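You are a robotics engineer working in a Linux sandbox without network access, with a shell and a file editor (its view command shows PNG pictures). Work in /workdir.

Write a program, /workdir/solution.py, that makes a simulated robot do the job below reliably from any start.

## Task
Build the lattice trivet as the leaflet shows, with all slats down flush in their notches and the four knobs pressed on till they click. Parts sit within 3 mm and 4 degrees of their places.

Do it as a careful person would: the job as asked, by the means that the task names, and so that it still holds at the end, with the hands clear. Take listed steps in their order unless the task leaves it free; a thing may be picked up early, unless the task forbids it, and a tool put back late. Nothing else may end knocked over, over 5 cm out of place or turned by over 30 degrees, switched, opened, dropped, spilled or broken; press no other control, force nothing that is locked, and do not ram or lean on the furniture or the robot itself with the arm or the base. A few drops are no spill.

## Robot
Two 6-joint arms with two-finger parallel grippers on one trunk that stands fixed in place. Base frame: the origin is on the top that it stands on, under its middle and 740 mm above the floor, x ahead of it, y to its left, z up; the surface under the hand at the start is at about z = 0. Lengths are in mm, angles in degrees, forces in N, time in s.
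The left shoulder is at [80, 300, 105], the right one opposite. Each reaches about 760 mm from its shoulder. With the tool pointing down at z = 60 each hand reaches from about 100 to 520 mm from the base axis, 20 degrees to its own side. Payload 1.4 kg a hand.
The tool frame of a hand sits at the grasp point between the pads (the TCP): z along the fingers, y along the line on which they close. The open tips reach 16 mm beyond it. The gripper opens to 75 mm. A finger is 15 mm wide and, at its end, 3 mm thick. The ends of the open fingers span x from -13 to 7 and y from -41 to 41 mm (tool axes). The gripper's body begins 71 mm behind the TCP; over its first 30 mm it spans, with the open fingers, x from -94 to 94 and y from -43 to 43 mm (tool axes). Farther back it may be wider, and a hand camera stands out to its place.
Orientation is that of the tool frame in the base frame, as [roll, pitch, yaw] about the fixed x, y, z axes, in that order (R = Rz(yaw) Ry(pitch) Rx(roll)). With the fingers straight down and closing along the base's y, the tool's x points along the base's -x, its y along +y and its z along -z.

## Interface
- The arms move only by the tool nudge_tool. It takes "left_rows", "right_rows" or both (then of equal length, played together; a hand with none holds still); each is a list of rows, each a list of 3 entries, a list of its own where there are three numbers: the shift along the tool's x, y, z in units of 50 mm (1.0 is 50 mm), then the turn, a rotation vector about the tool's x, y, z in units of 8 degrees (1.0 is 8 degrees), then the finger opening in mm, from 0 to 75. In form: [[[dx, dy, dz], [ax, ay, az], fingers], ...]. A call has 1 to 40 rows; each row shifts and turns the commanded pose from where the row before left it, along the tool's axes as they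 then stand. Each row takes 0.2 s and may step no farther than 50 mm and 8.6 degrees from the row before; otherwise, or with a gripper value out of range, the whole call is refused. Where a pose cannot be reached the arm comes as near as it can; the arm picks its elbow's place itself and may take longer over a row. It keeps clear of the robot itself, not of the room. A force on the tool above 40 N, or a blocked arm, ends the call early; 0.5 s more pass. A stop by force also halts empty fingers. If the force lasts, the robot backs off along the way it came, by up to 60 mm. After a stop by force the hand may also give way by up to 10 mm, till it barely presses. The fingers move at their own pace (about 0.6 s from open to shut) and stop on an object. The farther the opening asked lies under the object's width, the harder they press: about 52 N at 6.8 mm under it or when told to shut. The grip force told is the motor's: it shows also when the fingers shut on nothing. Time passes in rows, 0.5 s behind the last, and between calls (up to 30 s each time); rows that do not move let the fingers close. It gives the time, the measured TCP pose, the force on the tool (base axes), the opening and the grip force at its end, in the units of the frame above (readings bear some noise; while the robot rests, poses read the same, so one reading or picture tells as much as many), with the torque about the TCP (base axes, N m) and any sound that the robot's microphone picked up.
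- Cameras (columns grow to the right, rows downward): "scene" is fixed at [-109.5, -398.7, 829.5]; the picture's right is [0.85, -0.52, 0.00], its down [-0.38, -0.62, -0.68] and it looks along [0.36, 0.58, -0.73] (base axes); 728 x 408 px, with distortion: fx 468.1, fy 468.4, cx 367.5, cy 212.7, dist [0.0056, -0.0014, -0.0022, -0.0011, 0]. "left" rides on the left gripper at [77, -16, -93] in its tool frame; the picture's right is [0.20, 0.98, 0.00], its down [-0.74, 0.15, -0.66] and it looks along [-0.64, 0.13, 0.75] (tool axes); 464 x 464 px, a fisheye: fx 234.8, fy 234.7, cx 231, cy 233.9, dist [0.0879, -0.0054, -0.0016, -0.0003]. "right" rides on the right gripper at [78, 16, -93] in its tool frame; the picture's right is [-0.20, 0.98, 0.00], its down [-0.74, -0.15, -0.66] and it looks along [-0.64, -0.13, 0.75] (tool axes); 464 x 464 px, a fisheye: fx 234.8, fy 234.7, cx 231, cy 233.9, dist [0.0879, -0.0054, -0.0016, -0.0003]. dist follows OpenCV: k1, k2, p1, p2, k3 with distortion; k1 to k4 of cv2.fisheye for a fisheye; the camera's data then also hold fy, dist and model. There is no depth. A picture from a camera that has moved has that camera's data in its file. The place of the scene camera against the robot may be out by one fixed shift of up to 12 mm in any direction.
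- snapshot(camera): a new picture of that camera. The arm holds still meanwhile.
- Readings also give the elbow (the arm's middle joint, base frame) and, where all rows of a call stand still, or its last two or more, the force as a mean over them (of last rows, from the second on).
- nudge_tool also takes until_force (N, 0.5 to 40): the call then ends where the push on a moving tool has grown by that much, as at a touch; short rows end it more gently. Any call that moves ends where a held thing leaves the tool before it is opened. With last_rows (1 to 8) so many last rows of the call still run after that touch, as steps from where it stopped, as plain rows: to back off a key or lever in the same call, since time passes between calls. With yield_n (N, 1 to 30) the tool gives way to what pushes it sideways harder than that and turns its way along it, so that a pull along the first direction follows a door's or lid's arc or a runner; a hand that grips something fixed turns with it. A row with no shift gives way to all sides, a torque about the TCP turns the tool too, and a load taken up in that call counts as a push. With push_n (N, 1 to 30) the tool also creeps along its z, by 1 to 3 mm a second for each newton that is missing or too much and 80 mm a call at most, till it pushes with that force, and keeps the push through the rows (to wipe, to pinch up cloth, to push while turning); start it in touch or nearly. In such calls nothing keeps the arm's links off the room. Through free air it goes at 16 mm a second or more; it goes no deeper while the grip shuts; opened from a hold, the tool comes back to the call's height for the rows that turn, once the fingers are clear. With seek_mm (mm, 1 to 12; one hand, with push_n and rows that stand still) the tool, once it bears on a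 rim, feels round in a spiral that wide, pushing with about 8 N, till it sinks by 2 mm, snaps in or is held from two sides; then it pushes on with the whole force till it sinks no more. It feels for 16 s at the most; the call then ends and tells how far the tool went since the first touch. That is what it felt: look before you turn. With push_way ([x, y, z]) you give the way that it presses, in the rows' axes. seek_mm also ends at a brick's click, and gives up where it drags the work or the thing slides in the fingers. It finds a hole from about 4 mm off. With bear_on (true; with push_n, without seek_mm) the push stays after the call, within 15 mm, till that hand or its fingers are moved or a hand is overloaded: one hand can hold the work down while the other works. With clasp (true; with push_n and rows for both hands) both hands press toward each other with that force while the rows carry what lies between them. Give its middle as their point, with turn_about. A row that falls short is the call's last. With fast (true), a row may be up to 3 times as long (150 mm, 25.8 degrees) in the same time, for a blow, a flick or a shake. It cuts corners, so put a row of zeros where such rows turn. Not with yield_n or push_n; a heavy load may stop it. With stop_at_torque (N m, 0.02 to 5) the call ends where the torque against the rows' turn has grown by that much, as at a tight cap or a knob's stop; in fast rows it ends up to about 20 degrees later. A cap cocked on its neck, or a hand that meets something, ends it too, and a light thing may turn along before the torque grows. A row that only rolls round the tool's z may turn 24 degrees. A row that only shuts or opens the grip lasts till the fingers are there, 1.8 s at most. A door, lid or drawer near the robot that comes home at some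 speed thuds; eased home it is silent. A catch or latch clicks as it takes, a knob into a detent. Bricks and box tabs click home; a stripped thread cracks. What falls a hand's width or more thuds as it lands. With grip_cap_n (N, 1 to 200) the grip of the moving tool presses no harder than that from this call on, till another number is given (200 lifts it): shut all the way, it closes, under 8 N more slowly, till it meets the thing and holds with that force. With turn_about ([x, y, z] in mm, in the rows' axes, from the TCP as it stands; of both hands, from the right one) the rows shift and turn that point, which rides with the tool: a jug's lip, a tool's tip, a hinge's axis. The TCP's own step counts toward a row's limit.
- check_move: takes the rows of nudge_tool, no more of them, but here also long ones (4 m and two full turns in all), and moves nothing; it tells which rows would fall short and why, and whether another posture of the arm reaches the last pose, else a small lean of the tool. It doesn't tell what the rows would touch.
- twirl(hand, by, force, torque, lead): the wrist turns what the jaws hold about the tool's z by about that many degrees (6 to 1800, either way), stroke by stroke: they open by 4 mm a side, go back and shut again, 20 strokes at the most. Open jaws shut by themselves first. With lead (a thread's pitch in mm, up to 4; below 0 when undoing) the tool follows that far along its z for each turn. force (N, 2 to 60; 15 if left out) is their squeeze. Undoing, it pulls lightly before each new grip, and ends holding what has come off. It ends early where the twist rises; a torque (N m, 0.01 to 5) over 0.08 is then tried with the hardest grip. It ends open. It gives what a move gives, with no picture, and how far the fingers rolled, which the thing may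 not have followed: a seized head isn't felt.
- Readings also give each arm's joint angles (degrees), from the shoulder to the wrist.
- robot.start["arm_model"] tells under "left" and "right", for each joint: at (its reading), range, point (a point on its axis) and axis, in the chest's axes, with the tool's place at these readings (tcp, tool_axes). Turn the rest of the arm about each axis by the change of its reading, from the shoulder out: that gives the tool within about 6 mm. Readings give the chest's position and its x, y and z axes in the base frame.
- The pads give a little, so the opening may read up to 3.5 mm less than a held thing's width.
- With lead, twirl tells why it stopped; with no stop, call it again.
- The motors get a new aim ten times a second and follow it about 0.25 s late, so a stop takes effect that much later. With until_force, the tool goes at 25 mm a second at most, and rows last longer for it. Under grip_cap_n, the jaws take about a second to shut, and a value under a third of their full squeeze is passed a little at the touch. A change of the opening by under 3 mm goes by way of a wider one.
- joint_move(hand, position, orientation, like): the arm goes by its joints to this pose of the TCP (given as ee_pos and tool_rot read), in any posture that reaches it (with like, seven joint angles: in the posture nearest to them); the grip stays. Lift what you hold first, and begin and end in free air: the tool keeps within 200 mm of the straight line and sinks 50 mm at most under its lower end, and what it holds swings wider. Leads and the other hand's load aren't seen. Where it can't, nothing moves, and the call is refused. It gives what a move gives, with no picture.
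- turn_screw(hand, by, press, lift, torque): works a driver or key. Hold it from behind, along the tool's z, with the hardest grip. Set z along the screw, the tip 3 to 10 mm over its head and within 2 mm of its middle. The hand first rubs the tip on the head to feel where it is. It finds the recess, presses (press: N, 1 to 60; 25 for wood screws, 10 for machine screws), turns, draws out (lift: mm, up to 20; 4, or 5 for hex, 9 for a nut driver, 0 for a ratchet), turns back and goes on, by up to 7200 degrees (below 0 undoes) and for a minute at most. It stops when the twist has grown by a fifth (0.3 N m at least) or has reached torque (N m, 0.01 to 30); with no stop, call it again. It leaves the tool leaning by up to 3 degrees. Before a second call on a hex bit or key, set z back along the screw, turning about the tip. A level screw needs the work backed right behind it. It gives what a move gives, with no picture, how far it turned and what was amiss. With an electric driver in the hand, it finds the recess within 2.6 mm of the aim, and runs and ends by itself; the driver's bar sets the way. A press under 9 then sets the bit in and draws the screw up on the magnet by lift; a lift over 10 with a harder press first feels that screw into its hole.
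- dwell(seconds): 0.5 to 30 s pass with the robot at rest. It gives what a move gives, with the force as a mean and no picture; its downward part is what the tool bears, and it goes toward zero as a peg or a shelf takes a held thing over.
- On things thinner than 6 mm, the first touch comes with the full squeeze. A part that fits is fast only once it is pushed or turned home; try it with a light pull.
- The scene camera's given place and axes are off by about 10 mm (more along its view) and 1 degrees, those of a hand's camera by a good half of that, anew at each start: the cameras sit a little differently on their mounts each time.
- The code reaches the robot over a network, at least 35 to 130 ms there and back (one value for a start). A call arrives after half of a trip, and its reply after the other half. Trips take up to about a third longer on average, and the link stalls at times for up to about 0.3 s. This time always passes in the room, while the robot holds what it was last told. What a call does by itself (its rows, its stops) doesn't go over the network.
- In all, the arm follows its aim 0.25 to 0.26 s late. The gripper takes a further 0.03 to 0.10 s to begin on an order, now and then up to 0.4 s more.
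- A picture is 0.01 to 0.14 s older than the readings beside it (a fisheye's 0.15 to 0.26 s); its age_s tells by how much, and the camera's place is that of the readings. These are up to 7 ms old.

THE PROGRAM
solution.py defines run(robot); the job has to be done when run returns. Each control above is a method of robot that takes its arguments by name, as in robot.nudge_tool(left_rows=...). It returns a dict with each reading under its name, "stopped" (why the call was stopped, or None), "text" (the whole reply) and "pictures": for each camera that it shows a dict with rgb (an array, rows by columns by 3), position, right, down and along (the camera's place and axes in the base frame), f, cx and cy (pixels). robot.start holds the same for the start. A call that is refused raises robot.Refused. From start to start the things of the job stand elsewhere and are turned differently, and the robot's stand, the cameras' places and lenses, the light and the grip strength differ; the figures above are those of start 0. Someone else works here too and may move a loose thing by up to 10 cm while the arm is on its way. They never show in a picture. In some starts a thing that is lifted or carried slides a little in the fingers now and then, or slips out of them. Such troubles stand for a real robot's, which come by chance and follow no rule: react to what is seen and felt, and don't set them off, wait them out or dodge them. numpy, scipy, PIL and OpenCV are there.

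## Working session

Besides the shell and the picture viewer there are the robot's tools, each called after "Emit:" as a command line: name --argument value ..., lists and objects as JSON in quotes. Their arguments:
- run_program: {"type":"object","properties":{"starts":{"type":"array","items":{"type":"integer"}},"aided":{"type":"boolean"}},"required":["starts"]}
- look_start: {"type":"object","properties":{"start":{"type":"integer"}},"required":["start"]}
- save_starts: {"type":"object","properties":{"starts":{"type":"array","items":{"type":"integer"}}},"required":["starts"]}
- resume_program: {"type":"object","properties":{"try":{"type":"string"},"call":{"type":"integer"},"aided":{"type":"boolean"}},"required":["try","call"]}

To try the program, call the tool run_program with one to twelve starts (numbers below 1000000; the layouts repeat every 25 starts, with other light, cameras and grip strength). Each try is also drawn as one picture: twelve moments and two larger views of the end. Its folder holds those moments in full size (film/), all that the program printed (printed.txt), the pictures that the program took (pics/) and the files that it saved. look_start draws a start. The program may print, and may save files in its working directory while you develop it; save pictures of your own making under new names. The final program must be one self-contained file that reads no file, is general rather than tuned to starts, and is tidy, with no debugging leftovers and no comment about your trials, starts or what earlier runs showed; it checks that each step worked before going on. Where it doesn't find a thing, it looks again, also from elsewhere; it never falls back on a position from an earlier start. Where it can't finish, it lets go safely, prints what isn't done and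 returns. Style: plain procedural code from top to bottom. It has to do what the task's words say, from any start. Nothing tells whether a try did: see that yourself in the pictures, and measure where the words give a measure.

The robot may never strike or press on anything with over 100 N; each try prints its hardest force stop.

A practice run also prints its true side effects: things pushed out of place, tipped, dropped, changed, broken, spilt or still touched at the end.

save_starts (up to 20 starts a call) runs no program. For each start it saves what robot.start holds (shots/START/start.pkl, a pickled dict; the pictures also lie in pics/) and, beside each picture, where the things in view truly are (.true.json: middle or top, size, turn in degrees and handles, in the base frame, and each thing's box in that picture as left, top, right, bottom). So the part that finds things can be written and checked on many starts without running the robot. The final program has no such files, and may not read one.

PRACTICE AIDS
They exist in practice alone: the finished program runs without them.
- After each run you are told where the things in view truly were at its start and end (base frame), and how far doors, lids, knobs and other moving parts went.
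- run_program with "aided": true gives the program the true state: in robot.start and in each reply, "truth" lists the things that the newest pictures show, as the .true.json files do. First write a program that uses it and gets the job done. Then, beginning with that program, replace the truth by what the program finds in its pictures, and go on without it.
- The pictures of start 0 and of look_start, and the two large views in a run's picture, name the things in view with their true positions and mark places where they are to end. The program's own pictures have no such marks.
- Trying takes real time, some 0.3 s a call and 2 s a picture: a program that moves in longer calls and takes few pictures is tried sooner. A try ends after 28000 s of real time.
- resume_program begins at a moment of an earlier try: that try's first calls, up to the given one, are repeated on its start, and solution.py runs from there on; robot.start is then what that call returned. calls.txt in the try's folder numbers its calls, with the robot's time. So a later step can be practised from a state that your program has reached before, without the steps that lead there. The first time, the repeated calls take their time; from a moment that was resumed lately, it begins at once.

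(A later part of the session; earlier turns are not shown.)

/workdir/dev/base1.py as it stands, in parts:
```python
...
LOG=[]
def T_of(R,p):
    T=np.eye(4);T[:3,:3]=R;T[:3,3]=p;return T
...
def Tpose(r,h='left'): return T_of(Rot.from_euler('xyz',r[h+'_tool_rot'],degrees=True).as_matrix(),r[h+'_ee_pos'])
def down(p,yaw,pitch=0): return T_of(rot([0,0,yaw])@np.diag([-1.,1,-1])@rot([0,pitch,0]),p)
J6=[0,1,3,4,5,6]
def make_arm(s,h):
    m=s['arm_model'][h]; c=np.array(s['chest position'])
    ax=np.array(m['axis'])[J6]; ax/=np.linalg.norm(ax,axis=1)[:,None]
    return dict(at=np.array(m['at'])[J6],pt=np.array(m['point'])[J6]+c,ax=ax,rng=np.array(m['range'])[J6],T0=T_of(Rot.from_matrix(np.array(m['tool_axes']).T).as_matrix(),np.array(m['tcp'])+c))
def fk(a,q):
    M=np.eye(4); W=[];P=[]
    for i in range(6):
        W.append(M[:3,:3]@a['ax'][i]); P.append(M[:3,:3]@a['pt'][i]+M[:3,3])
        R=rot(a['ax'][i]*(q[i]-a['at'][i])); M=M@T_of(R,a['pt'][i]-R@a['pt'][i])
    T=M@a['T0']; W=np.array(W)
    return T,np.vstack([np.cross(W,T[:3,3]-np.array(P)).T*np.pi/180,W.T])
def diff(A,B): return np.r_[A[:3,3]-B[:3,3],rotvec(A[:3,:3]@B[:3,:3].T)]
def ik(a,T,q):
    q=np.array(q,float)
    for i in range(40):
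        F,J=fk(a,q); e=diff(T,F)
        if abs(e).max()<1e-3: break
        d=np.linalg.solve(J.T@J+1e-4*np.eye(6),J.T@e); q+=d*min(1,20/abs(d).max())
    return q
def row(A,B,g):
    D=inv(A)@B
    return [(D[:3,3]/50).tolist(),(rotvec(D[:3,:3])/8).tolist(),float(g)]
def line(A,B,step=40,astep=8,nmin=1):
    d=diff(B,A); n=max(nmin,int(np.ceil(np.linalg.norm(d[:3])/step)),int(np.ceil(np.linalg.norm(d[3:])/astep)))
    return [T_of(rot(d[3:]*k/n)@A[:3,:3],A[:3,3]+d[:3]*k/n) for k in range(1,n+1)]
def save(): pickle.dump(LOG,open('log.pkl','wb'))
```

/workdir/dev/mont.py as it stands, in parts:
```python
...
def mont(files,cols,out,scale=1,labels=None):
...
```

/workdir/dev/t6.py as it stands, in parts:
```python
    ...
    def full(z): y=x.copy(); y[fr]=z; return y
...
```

Emit:
run_program --starts '[0]' --aided true

```text
start 0: the program ran to its end; ended at 179 s after 196 calls; force stops 0; side effects: none; picture: runs/009_start0/film.png
truly, at the start (base frame, mm): trivet frame middle [246.0, 233.0, 18.0], turned -95.0 degrees; long slat middle [111.0, 503.0, 10.0], turned -90.0 degrees; long slat middle [175.0, 542.0, 10.0], turned -104.0 degrees; long slat middle [259.0, 546.0, 10.0], turned -80.0 degrees; long slat middle [313.0, 512.0, 10.0], turned -90.0 degrees; short slat middle [238.0, -76.0, 10.0], turned -3.0 degrees; short slat middle [272.0, 66.0, 10.0], turned 6.0 degrees; short slat middle [272.0, 12.0, 10.0], turned -1.0 degrees; short slat middle [272.0, -138.0, 10.0], turned -4.0 degrees; short slat middle [258.0, -28.0, 10.0], turned -5.0 degrees; corner knob middle [435.0, 531.0, 11.0], turned 125.0 degrees; corner knob middle [434.0, 429.0, 11.0], turned 57.0 degrees; corner knob middle [359.0, 482.0, 11.0], turned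 67.0 degrees; corner knob middle [349.0, 429.0, 11.0], turned 111.0 degrees; tall glass middle [618.0, -279.0, 75.0], turned -70.0 degrees; leaflet middle [548.0, 110.0, 133.0], turned -80.0 degrees
truly, at the end (base frame, mm): trivet frame middle [246.0, 233.0, 18.0], turned -95.0 degrees; long slat middle [111.0, 503.0, 10.0], turned -90.0 degrees; long slat middle [259.0, 546.0, 10.0], turned -80.0 degrees; long slat middle [313.0, 512.0, 10.0], turned -90.0 degrees; short slat middle [238.0, -76.0, 10.0], turned -3.0 degrees; short slat middle [272.0, 66.0, 10.0], turned 6.0 degrees; short slat middle [272.0, 12.0, 10.0], turned -1.0 degrees; short slat middle [272.0, -138.0, 10.0], turned -4.0 degrees; short slat middle [258.0, -28.0, 10.0], turned -5.0 degrees; corner knob middle [435.0, 531.0, 11.0], turned 125.0 degrees; corner knob middle [434.0, 429.0, 11.0], turned 57.0 degrees; corner knob middle [359.0, 482.0, 11.0], turned 67.0 degrees; corner knob middle [349.0, 429.0, 11.0], turned 111.0 degrees; tall glass middle [618.0, -279.0, 75.0], turned -70.0 degrees; leaflet middle [548.0, 110.0, 133.0], turned -80.0 degrees
```

```bash
cd /workdir; python3 -c "import matplotlib; print(matplotlib.__version__)"; cat > dev/plot.py <<'E'
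import numpy as np,cv2
def plot(series,out=None,w=600,h=400,title='',lines=True):
    im=np.full((h,w,3),255,np.uint8); X=np.concatenate([np.asarray(s[0],float) for s in series]); Y=np.concatenate([np.asarray(s[1],float) for s in series])
    x0,x1,y0,y1=X.min(),X.max()+1e-9,Y.min(),Y.max()+1e-9
    f=lambda x,y:(int(45+(x-x0)/(x1-x0)*(w-55)),int(h-20-(y-y0)/(y1-y0)*(h-40)))
    for t in np.linspace(0,1,5):
        cv2.line(im,f(x0,y0+t*(y1-y0)),f(x1,y0+t*(y1-y0)),(220,220,220)); cv2.putText(im,'%.2f'%(y0+t*(y1-y0)),(0,f(0,y0+t*(y1-y0))[1]),0,.4,(0,0,0))
        cv2.line(im,f(x0+t*(x1-x0),y0),f(x0+t*(x1-x0),y1),(220,220,220)); cv2.putText(im,'%.2f'%(x0+t*(x1-x0)),(f(x0+t*(x1-x0),0)[0]-25,h-5),0,.4,(0,0,0))
    cols=[(200,0,0),(0,0,220),(0,150,0),(0,150,220),(180,0,180),(0,0,0),(150,150,0)]
    for s,c in zip(series,cols):
        p=[f(x,y) for x,y in zip(*s)]
        for a in p: cv2.circle(im,a,2,c,-1)
        if lines:
            for a,b in zip(p,p[1:]): cv2.line(im,a,b,c)
    cv2.putText(im,title,(50,14),0,.5,(0,0,0))
    if out: cv2.imwrite(out,im)
    return im
E
python3 - <<'E'
import sys; sys.path.insert(0,'dev')
from base1 import *; from plot import plot
L=pickle.load(open('runs/009_start0/log.pkl','rb')); A=make_arm(L[0][1],'left')
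L=[l for l in L if isinstance(l[0],tuple)]
qr=np.array([np.array(r['left_joint angles'])[J6] for t,r in L]); qc=np.array([ik(A,r['cmd'],q) for (t,r),q in zip(L,qr)]); qp=np.array([ik(A,Tpose(r),q) for (t,r),q in zip(L,qr)])
ims=[]
for j in range(6):
    k=np.array([j in t[0] for t,r in L]); c0=qc[-1,j]
    ims.append(plot([(qc[k,j]-c0,qr[k,j]-c0),(qc[k,j]-c0,qp[k,j]-c0)],title='j%d'%j,w=500,h=350))
ims+= [plot([(np.arange(len(L)),qp[:,j]-qc[-1,j]) for j in js],w=500,h=350,title=str(js)) for js in([0,3],[1,2],[4,5])]
cv2.imwrite('dev/a.png',np.vstack([np.hstack(ims[:3]),np.hstack(ims[3:6]),np.hstack(ims[6:])]))
E
```

```text
Traceback (most recent call last):
  File "<string>", line 1, in <module>
    import matplotlib; print(matplotlib.__version__)
    ^^^^^^^^^^^^^^^^^
ModuleNotFoundError: No module named 'matplotlib'
```

View /workdir/dev/a.png

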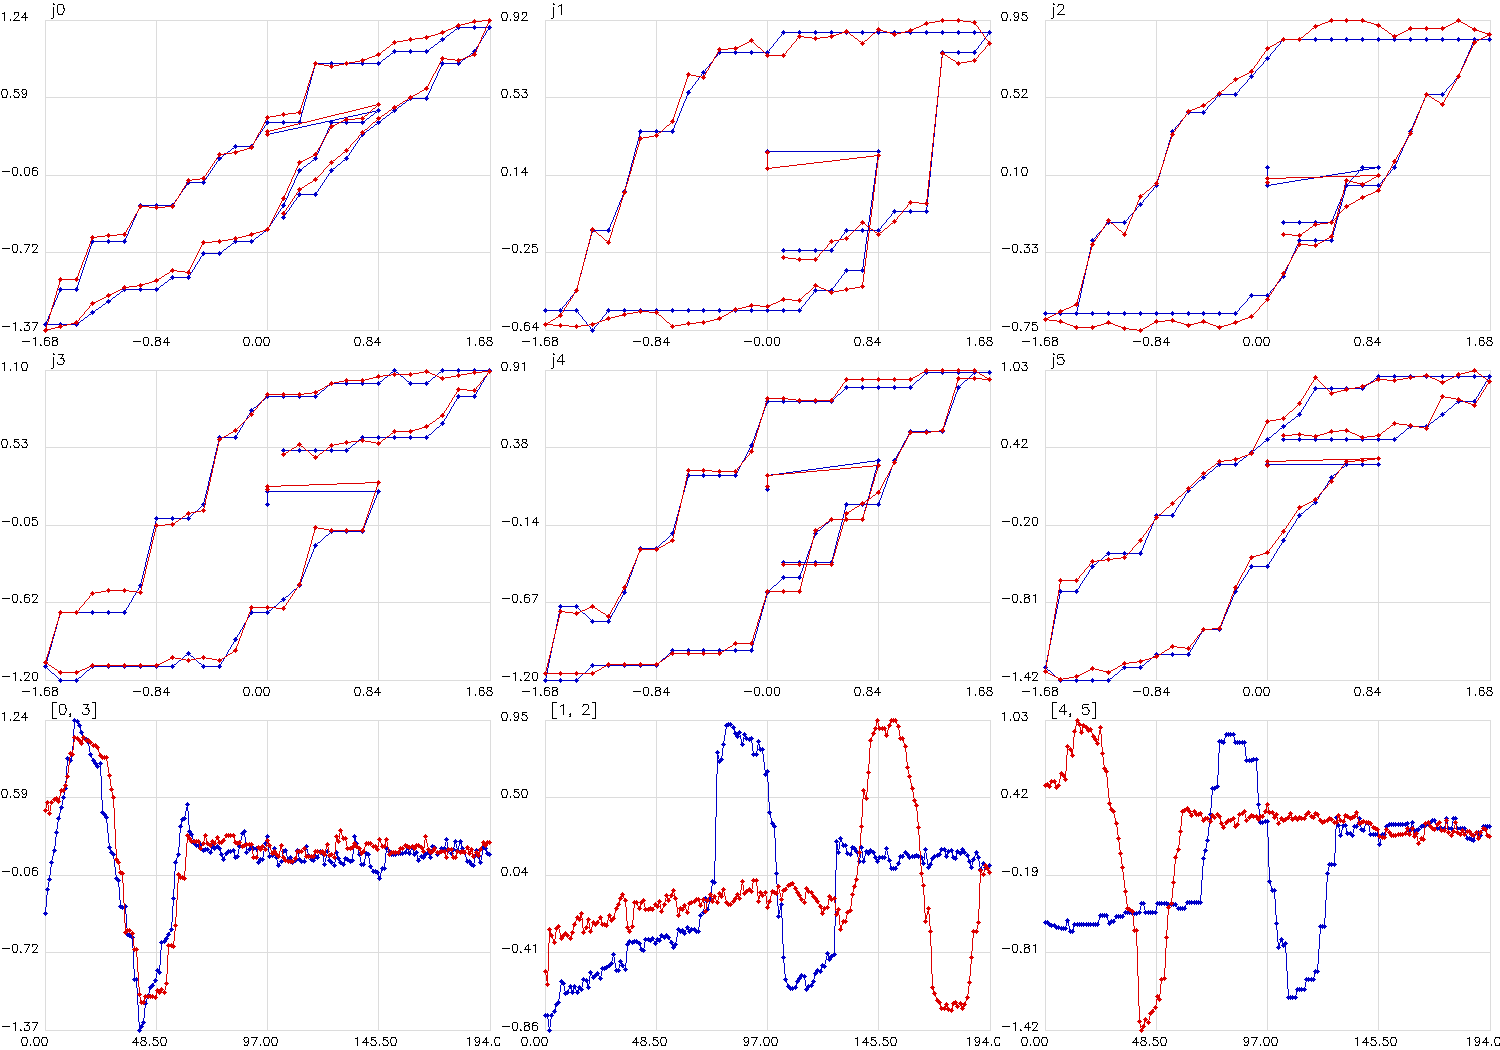

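```bash
cd /workdir
python3 - <<'E'
import sys; sys.path.insert(0,'dev')
from base1 import *; from mont import mont
s=pickle.load(open('shots/0/start.pkl','rb')); print(s.keys()); print(s['arm_model']['left']); print(s['arm_model']['right']['range'])
print({k:v for k,v in s['pictures']['left'].items() if k!='rgb'})
L=pickle.load(open('runs/004_start0/log.pkl','rb'))
pics=[r['pictures']['left'] for t,r in L if t=='s']
mont([p['rgb'][...,::-1].copy() for p in pics[8:14]],3,'dev/a.png',1.3)
E
```

```text
dict_keys(['stopped', 'text', 'clock', 'left_ee_pos', 'left_tool_rot', 'left_contact_force', 'left_ft_torque', 'left_grip_width', 'left_finger_force', 'left_joint angles', 'left_elbow', 'right_ee_pos', 'right_tool_rot', 'right_contact_force', 'right_ft_torque', 'right_grip_width', 'right_finger_force', 'right_joint angles', 'right_elbow', 'chest position', 'chest axes', 'pictures', 'arm_model'])
{'at': [0.59, 24.99, 0.0, 73.27, 81.96, 89.39, 0.76], 'range': [[-148.0, 173.0], [-88.0, 118.0], [0.0, 0.0], [2.0, 175.0], [-88.0, 88.0], [2.0, 178.0], [-118.0, 118.0]], 'point': [[60.0, 300.0, -40.9], [80.0, 299.8, 0.0], [80.0, 299.8, 0.0], [191.5, 298.6, 239.3], [442.6, 296.1, 263.5], [481.8, 295.7, 189.4], [442.1, 295.7, 154.2]], 'axis': [[0.0, 0.0, -1.0], [0.0102, 0.9999, 0.0], [0.0, 0.0, 0.0], [0.0102, 0.9999, 0.0], [0.0102, 0.9999, 0.0], [0.9999, -0.0102, -0.0039], [0.004, 0.0107, 0.9999]], 'slides': [False, False, False, False, False, False, False], 'tcp': [397.6, 294.2, 23.4], 'tool_axes': [[-1.0, -0.003, 0.004], [-0.0031, 0.9999, -0.0106], [-0.004, -0.0107, -0.9999]]}
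[[-148.0, 173.0], [-88.0, 118.0], [0.0, 0.0], [2.0, 175.0], [-88.0, 88.0], [2.0, 178.0], [-118.0, 118.0]]
{'position': array([319.9, 279.4, 222.5]), 'right': array([-0.21,  0.98, -0.01]), 'down': array([0.74, 0.16, 0.65]), 'along': array([ 0.64,  0.13, -0.76]), 'f': 234.8, 'cx': 231.0, 'cy': 233.9, 'fy': 234.7, 'dist': array([ 0.09, -0.01, -0.  , -0.  ]), 'model': 'fisheye', 'age_s': 0.206}
```

View /workdir/dev/a.png

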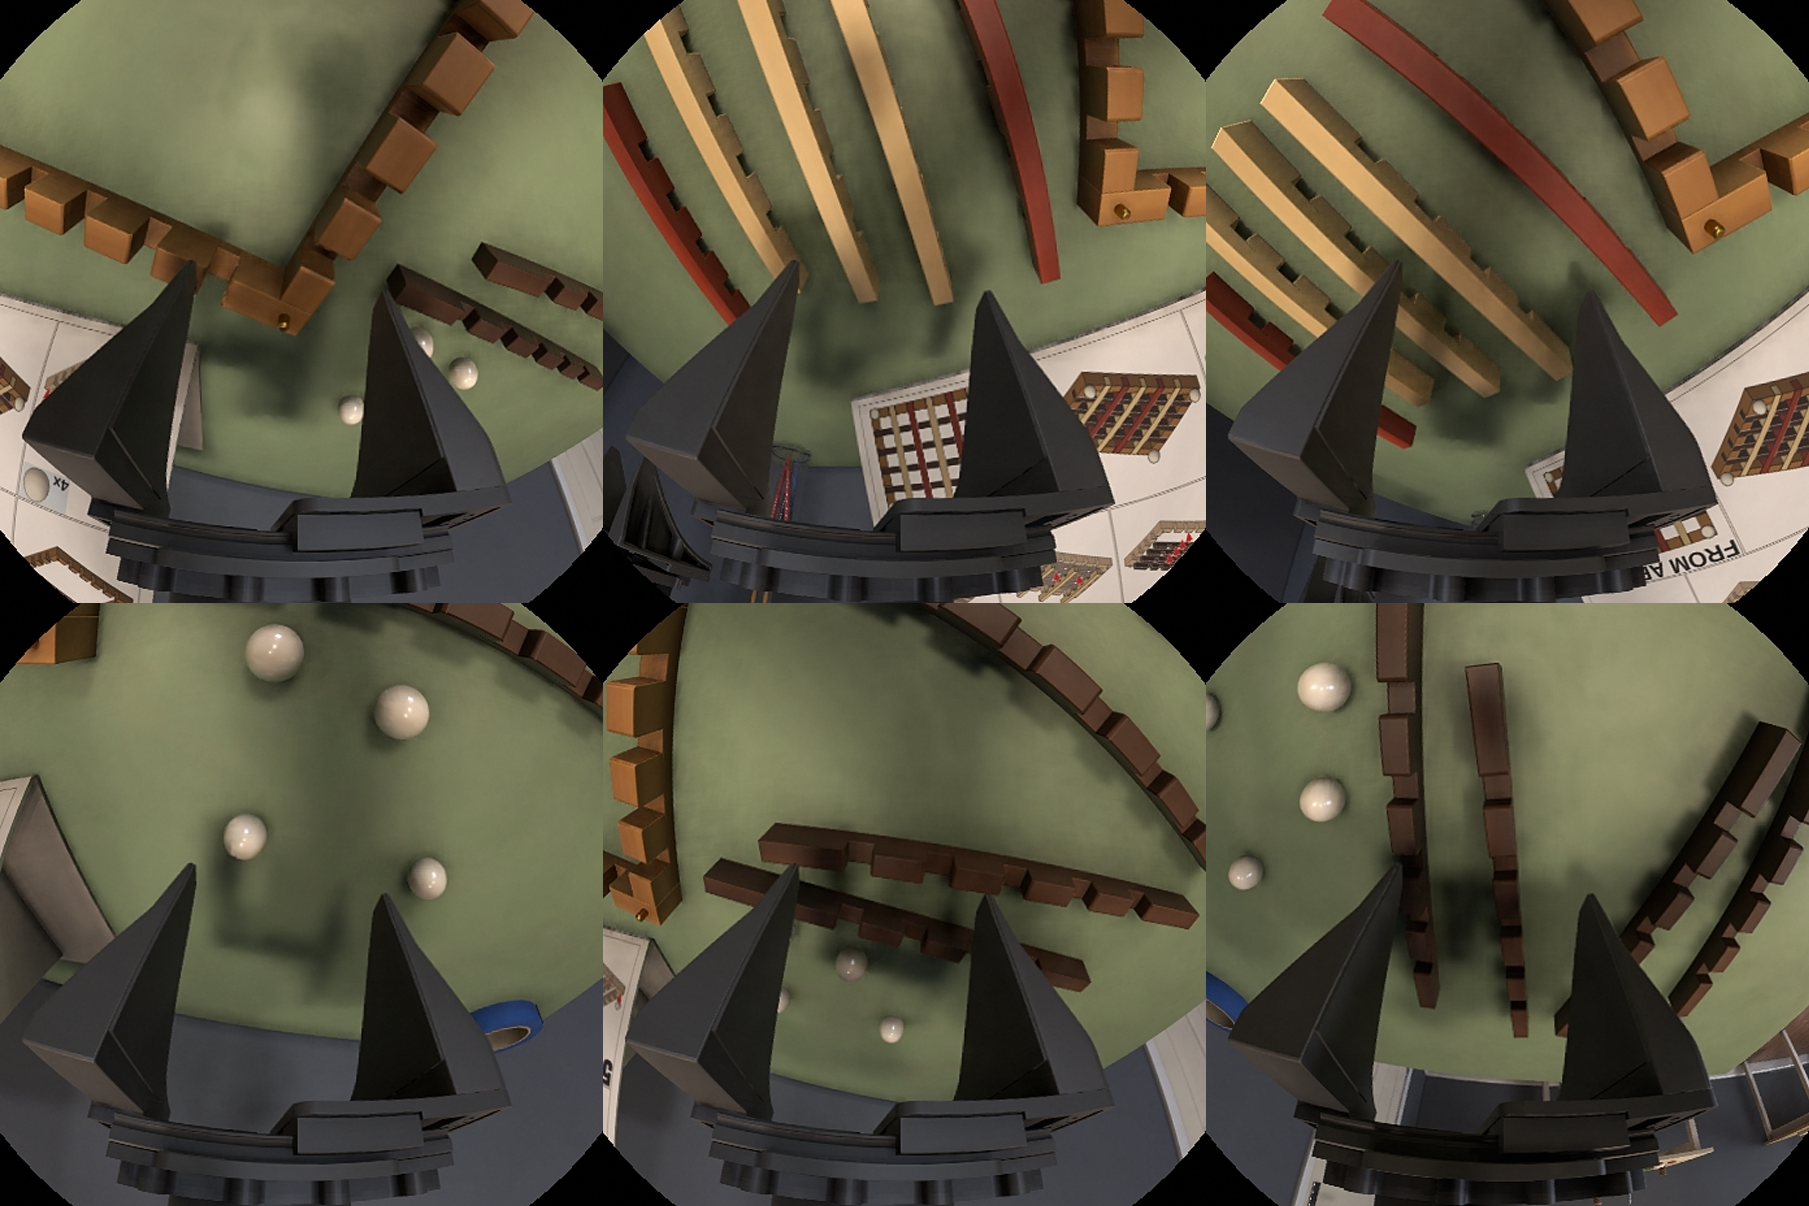

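```bash
cd /workdir; cp dev/base1.py solution.py; cat >> solution.py <<'E'
def run(robot):
  try: main(robot)
  finally: save()
def main(robot):
    r=robot.start; LOG.append(('start',r)); h='left'; A=make_arm(r,h)
    C={h:Tpose(r,h)}
    def play(Ts,tag=None):
        for k in range(0,len(Ts),40):
            rows=[]
            for T in Ts[k:k+40]: rows.append(row(C[h],T,40)); C[h]=T
            r=robot.nudge_tool(**{h+'_rows':rows})
        r['cmd']=C[h].copy(); LOG.append((tag,r)); return r
    T=down([300,200,70],-70)
    play(line(C[h],down([300,280,130],-30))+line(down([300,280,130],-30),T)+[T]*5)
    q0=ik(A,T,np.array(LOG[-1][1]['left_joint angles'])[J6])
    db=np.array([.6,.7,.6,.9,1,.9]); sg=np.array([1,1,-1,1,1,1])
    def runup(n,amp,pw=1): return [-sg*db*amp]*3+[-sg*db*amp*(1-k/n)**pw for k in range(1,n+1)]+[db*0]
    def dith(a0,a1,n,w): return [sg*db*a*(-1)**i for i,a in enumerate(np.linspace(a0,a1,n)) for _ in range(w)]+[db*0]
    V={'run1':runup(1,4),'run4':runup(4,4),'run10':runup(10,4),'d2':dith(1.6,.6,10,2),'d2l':dith(1.8,.4,19,2),'d1':dith(3,1,30,1),'d1c':dith(2,2,24,1)+dith(2,.5,8,1),'d3':dith(1.5,.6,12,3)}
    rng=np.random.default_rng(0)
    for name,seq in V.items():
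        for k in range(11):
            if k<4: q=q0
            else: q=q0+rng.uniform(-.5,.5,6)
            play([fk(A,q+d)[0] for d in seq],(name,k))
    r=robot.joint_move(hand='left',position=[300,230,90],orientation=[180,0,120]); print(r['text']); C[h]=T_of(Rot.from_euler('xyz',[180,0,120],degrees=True).as_matrix(),[300,230,90])
    q=ik(A,C[h],q0); r=play([fk(A,q+d)[0] for d in V['d2']]); print(r['text'])
    r=robot.joint_move(hand='left',position=[300,230,91],orientation=[180,0,120]); print(r['text'])
E
```

```text
(no output)
```

Emit:
run_program --starts '[0]' --aided true

```text
start 0: the program ran to its end; ended at 486 s after 92 calls; force stops 0; side effects: none; picture: runs/010_start0/film.png
truly, at the start (base frame, mm): trivet frame middle [246.0, 233.0, 18.0], turned -95.0 degrees; long slat middle [111.0, 503.0, 10.0], turned -90.0 degrees; long slat middle [175.0, 542.0, 10.0], turned -104.0 degrees; long slat middle [259.0, 546.0, 10.0], turned -80.0 degrees; long slat middle [313.0, 512.0, 10.0], turned -90.0 degrees; short slat middle [238.0, -76.0, 10.0], turned -3.0 degrees; short slat middle [272.0, 66.0, 10.0], turned 6.0 degrees; short slat middle [272.0, 12.0, 10.0], turned -1.0 degrees; short slat middle [272.0, -138.0, 10.0], turned -4.0 degrees; short slat middle [258.0, -28.0, 10.0], turned -5.0 degrees; corner knob middle [435.0, 531.0, 11.0], turned 125.0 degrees; corner knob middle [434.0, 429.0, 11.0], turned 57.0 degrees; corner knob middle [359.0, 482.0, 11.0], turned 67.0 degrees; corner knob middle [349.0, 429.0, 11.0], turned 111.0 degrees; tall glass middle [618.0, -279.0, 75.0], turned -70.0 degrees; leaflet middle [548.0, 110.0, 133.0], turned -80.0 degrees
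truly, at the end (base frame, mm): trivet frame middle [246.0, 233.0, 18.0], turned -95.0 degrees; long slat middle [111.0, 503.0, 10.0], turned -90.0 degrees; long slat middle [259.0, 546.0, 10.0], turned -80.0 degrees; long slat middle [313.0, 512.0, 10.0], turned -90.0 degrees; short slat middle [238.0, -76.0, 10.0], turned -3.0 degrees; short slat middle [272.0, 66.0, 10.0], turned 6.0 degrees; short slat middle [272.0, 12.0, 10.0], turned -1.0 degrees; short slat middle [272.0, -138.0, 10.0], turned -4.0 degrees; short slat middle [258.0, -28.0, 10.0], turned -5.0 degrees; corner knob middle [435.0, 531.0, 11.0], turned 125.0 degrees; corner knob middle [434.0, 429.0, 11.0], turned 57.0 degrees; corner knob middle [359.0, 482.0, 11.0], turned 67.0 degrees; corner knob middle [349.0, 429.0, 11.0], turned 111.0 degrees; tall glass middle [618.0, -279.0, 75.0], turned -70.0 degrees; leaflet middle [548.0, 110.0, 133.0], turned -80.0 degrees
clock: 479.8
left_ee_pos: [306.1, 226.3, 86.2]
left_tool_rot: [179.6, 0.4, 118.3]
left_contact_force: [1.8, -0.3, 0.0]
left_ft_torque: [-0.09, -0.05, -0.05]
left_grip_width: 39.9
left_finger_force: 0.0
left_joint angles: [22.9, 4.0, 0.0, 109.3, 66.2, 90.1, -38.9]
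left_elbow: [95.5, 282.8, 369.8]
right_ee_pos: [397.1, -293.8, 125.6]
right_tool_rot: [179.3, -0.6, 179.8]
right_contact_force: [0.4, -0.5, -0.9]
right_ft_torque: [-0.03, 0.0, -0.01]
right_grip_width: 74.9
right_finger_force: 0.1
right_joint angles: [0.6, 25.2, 0.0, 73.7, 81.7, 89.3, 0.8]
right_elbow: [189.3, -298.5, 346.0]
chest position: [0.1, 0.1, 104.9]
chest axes: [[1.0, 0.0, 0.0], [0.0, 1.0, 0.0], [0.0, 0.0, 1.0]]
clock: 484.7
left_ee_pos: [300.1, 230.1, 90.0]
left_tool_rot: [180.0, -0.2, 120.0]
left_contact_force: [0.1, 0.5, -0.1]
left_ft_torque: [0.0, -0.02, 0.02]
left_grip_width: 39.9
left_finger_force: 0.0
left_joint angles: [22.4, 3.2, 0.0, 109.4, 67.6, 90.1, -37.5]
left_elbow: [94.6, 289.4, 368.0]
right_ee_pos: [397.1, -293.8, 125.6]
right_tool_rot: [179.3, -0.6, 179.8]
right_contact_force: [-0.4, 0.3, 0.7]
right_ft_torque: [-0.05, 0.01, 0.01]
right_grip_width: 74.9
right_finger_force: 0.0
right_joint angles: [0.6, 25.2, 0.0, 73.7, 81.7, 89.3, 0.8]
right_elbow: [189.3, -298.5, 346.0]
left joints allow a turn about the tool's z of: [80.0, -170.0]
chest position: [0.1, 0.1, 104.9]
chest axes: [[1.0, 0.0, 0.0], [0.0, 1.0, 0.0], [0.0, 0.0, 1.0]]
clock: 485.6
left_ee_pos: [300.1, 230.3, 90.0]
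left_tool_rot: [180.0, -0.2, 120.1]
left_contact_force: [0.3, 0.6, -0.9]
left_ft_torque: [0.02, 0.01, 0.0]
left_grip_width: 39.9
left_finger_force: 0.1
left_joint angles: [22.4, 3.2, 0.0, 109.3, 67.6, 90.1, -37.5]
left_elbow: [94.6, 289.4, 368.0]
right_ee_pos: [397.1, -293.8, 125.6]
right_tool_rot: [179.3, -0.6, 179.8]
right_contact_force: [-0.1, -0.1, -0.3]
right_ft_torque: [-0.03, 0.03, 0.05]
right_grip_width: 74.9
right_finger_force: 0.0
right_joint angles: [0.6, 25.2, 0.0, 73.7, 81.7, 89.3, 0.8]
right_elbow: [189.3, -298.5, 346.0]
chest position: [0.1, 0.1, 104.9]
chest axes: [[1.0, 0.0, 0.0], [0.0, 1.0, 0.0], [0.0, 0.0, 1.0]]
```

```bash
cd /workdir; python3 - <<'E'
import sys; sys.path.insert(0,'dev')
from base1 import *; from plot import plot
L=pickle.load(open('runs/010_start0/log.pkl','rb')); A=make_arm(L[0][1],'left')
L=[l for l in L if isinstance(l[0],tuple)]
for name in dict.fromkeys(t[0] for t,r in L):
    R=[r for t,r in L if t[0]==name]
    qr=np.array([np.array(r['left_joint angles'])[J6] for r in R]); e=np.array([ik(A,Tpose(r),q)-ik(A,r['cmd'],q) for r,q in zip(R,qr)])
    d=np.array([diff(Tpose(r),r['cmd']) for r in R])
    print(name,'\n  same',e[:4].std(0,ddof=1),'var',e[3:].std(0,ddof=1),'mean',e.mean(0),'\n  cart same',d[:4].std(0,ddof=1),'var',d[3:].std(0,ddof=1),'mean',d.mean(0))
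E
```

```text
run1 
  same [0.2  0.16 0.14 0.16 0.17 0.09] var [0.18 0.11 0.14 0.16 0.16 0.2 ] mean [-0.42 -0.7   1.05 -0.76 -0.76 -0.75] 
  cart same [0.46 0.45 0.59 0.17 0.1  0.15] var [0.45 0.55 0.61 0.14 0.13 0.15] mean [-1.43  0.93 -1.84 -0.86  0.01 -0.33]
run4 
  same [0.08 0.15 0.26 0.12 0.07 0.11] var [0.13 0.17 0.2  0.11 0.12 0.13] mean [-0.57 -0.8   1.13 -0.7  -0.69 -0.73] 
  cart same [0.79 0.69 0.76 0.08 0.06 0.14] var [0.66 0.59 0.56 0.13 0.09 0.14] mean [-1.61  2.   -1.62 -0.78  0.   -0.17]
run10 
  same [0.12 0.2  0.19 0.25 0.04 0.06] var [0.13 0.16 0.16 0.22 0.11 0.25] mean [-0.43 -0.64  0.97 -0.64 -0.56 -0.7 ] 
  cart same [0.49 0.56 0.26 0.11 0.22 0.06] var [0.38 0.6  0.44 0.12 0.21 0.14] mean [-1.29  1.49 -1.61 -0.64 -0.   -0.27]
d2 
  same [0.07 0.11 0.06 0.09 0.08 0.11] var [0.08 0.18 0.15 0.09 0.05 0.12] mean [-0.13  0.32  0.05 -0.   -0.   -0.18] 
  cart same [0.67 0.33 0.37 0.05 0.19 0.13] var [0.75 0.35 0.63 0.14 0.16 0.1 ] mean [-0.05  0.83 -1.53  0.18  0.33 -0.05]
d2l 
  same [0.02 0.11 0.19 0.06 0.08 0.06] var [0.07 0.13 0.21 0.1  0.04 0.11] mean [ 0.02  0.35 -0.15  0.08  0.12 -0.12] 
  cart same [0.83 0.46 0.74 0.09 0.2  0.05] var [0.64 0.46 0.55 0.04 0.08 0.07] mean [ 0.44  0.14 -0.78  0.24  0.18 -0.14]
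d1 
  same [0.04 0.11 0.17 0.07 0.04 0.06] var [0.08 0.17 0.28 0.09 0.04 0.15] mean [-0.02  0.59 -0.45  0.21  0.16 -0.17] 
  cart same [0.74 0.51 0.22 0.07 0.11 0.08] var [1.22 0.71 1.07 0.14 0.29 0.14] mean [ 1.38 -0.04 -0.56  0.3   0.22 -0.16]
d1c 
  same [0.23 0.04 0.15 0.27 0.07 0.32] var [0.15 0.22 0.39 0.18 0.03 0.15] mean [-0.76  0.92 -1.31  0.93  0.32 -0.81] 
  cart same [0.56 1.28 0.92 0.08 0.11 0.12] var [1.45 0.85 1.15 0.1  0.21 0.04] mean [ 4.4   3.1   1.72  0.53  0.32 -0.04]
d3 
  same [0.12 0.17 0.11 0.1  0.11 0.09] var [0.11 0.05 0.19 0.11 0.08 0.15] mean [-0.97  1.   -1.83  1.2   0.27 -1.04] 
  cart same [0.31 0.38 0.31 0.07 0.18 0.06] var [1.08 0.48 0.73 0.11 0.2  0.15] mean [ 6.19  3.22  3.44  0.41  0.2  -0.07]
```

```bash
cd /workdir; python3 - <<'E'
import sys; sys.path.insert(0,'dev')
from base1 import *; from plot import plot
L=pickle.load(open('runs/010_start0/log.pkl','rb')); A=make_arm(L[0][1],'left')
L=[l for l in L if isinstance(l[0],tuple)]
c=0
for t,r in L[30:]: print(t,diff(Tpose(r),r['cmd']),round(r['clock']-c,1),r['stopped']); c=r['clock']
E
sed -n '60,62p' runs/010_start0/calls.txt | cut -c1-600
```

```text
('run10', 8) [-1.83  0.58 -1.15 -0.57 -0.05  0.02] 78.2 None
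('run10', 9) [-1.07  1.5  -1.38 -0.77 -0.   -0.31] 3.5 None
('run10', 10) [-1.5   2.42 -1.19 -0.75  0.07 -0.4 ] 3.4 None
('d2', 0) [-1.6   0.5  -2.3   0.2   0.61  0.1 ] 4.9 None
('d2', 1) [-1.    0.9  -1.8   0.27  0.42  0.  ] 4.8 None
('d2', 2) [-0.6   0.1  -1.4   0.15  0.16 -0.2 ] 4.9 None
('d2', 3) [ 0.    0.6  -1.8   0.21  0.29 -0.1 ] 4.9 None
('d2', 4) [ 0.39  1.19 -1.98  0.2   0.31 -0.07] 4.8 None
('d2', 5) [ 0.44  1.02 -0.95  0.19  0.28 -0.12] 4.9 None
('d2', 6) [ 1.87  0.66 -1.08  0.01  0.16  0.01] 4.9 None
('d2', 7) [-0.38  1.38 -0.83  0.08  0.2  -0.22] 4.8 None
('d2', 8) [-0.61  1.25 -2.31  0.38  0.56  0.01] 4.9 None
('d2', 9) [ 0.64  0.43 -0.59 -0.02  0.1   0.11] 4.9 None
('d2', 10) [ 0.29  1.08 -1.78  0.27  0.48 -0.07] 4.8 None
('d2l', 0) [-0.6   1.   -1.8   0.27  0.42 -0.2 ] 8.5 None
('d2l', 1) [ 0.3   0.2  -1.4   0.27  0.42 -0.2 ] 8.5 None
('d2l', 2) [ 1.3  -0.1  -0.3   0.09  0.03 -0.2 ] 8.5 None
('d2l', 3) [ 0.9   0.4  -0.4   0.28  0.1  -0.1 ] 8.4 None
('d2l', 4) [-0.39  0.65 -1.13  0.23  0.11 -0.  ] 8.5 None
('d2l', 5) [-0.36  0.11 -0.89  0.29  0.11 -0.06] 8.5 None
('d2l', 6) [ 0.56 -0.19 -0.2   0.26  0.15 -0.11] 8.5 None
('d2l', 7) [ 0.26  0.21 -1.57  0.29  0.33 -0.23] 8.4 None
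('d2l', 8) [ 1.47 -0.52 -0.02  0.19  0.1  -0.15] 8.5 None
('d2l', 9) [ 0.47 -0.63 -0.11  0.18  0.06 -0.12] 8.5 None
('d2l', 10) [ 0.91  0.36 -0.72  0.27  0.11 -0.17] 8.5 None
('d1', 0) [-0.3   0.8  -1.2   0.46  0.49 -0.2 ] 6.9 None
('d1', 1) [ 0.3   0.6  -1.    0.31  0.32 -0.1 ] 6.9 None
('d1', 2) [ 0.9  -0.   -0.8   0.34  0.23 -0.2 ] 6.8 None
('d1', 3) [ 1.4  -0.3  -0.7   0.31  0.32 -0.3 ] 6.9 None
('d1', 4) [ 0.43  0.63 -1.82  0.44  0.59 -0.32] 6.9 None
('d1', 5) [ 3.22 -1.07  0.63  0.17 -0.07 -0.15] 6.8 None
('d1', 6) [ 2.27 -0.13 -0.59  0.37  0.29 -0.09] 6.9 None
('d1', 7) [ 2.82 -0.12 -0.05  0.19  0.08 -0.12] 6.9 None
('d1', 8) [ 0.86 -0.54 -0.67  0.21  0.12 -0.3 ] 6.9 None
('d1', 9) [ 3.05 -1.16  1.48  0.06 -0.35  0.08] 6.9 None
('d1', 10) [ 0.19  0.8  -1.42  0.44  0.37 -0.07] 6.8 None
('d1c', 0) [ 2.    0.9  -1.2   0.5   0.39  0.1 ] 7.5 None
('d1c', 1) [ 1.5   2.3  -0.6   0.61  0.65  0.1 ] 7.6 None
('d1c', 2) [ 2.4   2.7   0.2   0.68  0.46 -0.1 ] 7.4 None
('d1c', 3) [ 2.8   4.    0.9   0.65  0.55 -0.1 ] 7.5 None
('d1c', 4) [ 4.94  4.02  2.57  0.43 -0.   -0.09] 7.5 None
('d1c', 5) [ 5.22  1.96  2.96  0.39  0.09 -0.02] 7.4 None
('d1c', 6) [ 4.85  3.24  1.97  0.57  0.43 -0.14] 7.5 None
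('d1c', 7) [ 5.02  4.33  3.25  0.56  0.33 -0.04] 7.5 None
('d1c', 8) [ 7.95  2.72  3.85  0.43  0.08 -0.11] 7.5 None
('d1c', 9) [ 6.29  3.48  3.92  0.4   0.13 -0.05] 7.4 None
('d1c', 10) [ 5.44  4.4   1.14  0.61  0.43 -0.06] 7.5 None
('d3', 0) [5.5  3.6  3.1  0.38 0.14 0.  ] 8.2 None
('d3', 1) [5.3  3.1  3.3  0.25 0.2  0.1 ] 8.1 None
('d3', 2) [ 5.8   3.4   3.4   0.41  0.04 -0.  ] 8.0 None
('d3', 3) [6.   4.   2.7  0.37 0.45 0.1 ] 8.1 None
('d3', 4) [4.77 3.34 2.51 0.54 0.47 0.  ] 8.2 None
('d3', 5) [ 6.98  3.38  3.78  0.47  0.13 -0.13] 8.1 None
('d3', 6) [ 7.34  2.49  4.78  0.33  0.03 -0.16] 8.1 None
('d3', 7) [ 6.17  2.89  3.27  0.48  0.17 -0.23] 8.0 None
('d3', 8) [ 6.24  3.34  3.45  0.49  0.2  -0.29] 8.1 None
('d3', 9) [5.7  3.24 3.44 0.53 0.41 0.07] 8.1 None
('d3', 10) [ 8.3   2.65  4.12  0.24 -0.08 -0.23] 8.1 None
60 259.4 s nudge_tool
61 266.3 s nudge_tool
62 273.1 s nudge_tool
```

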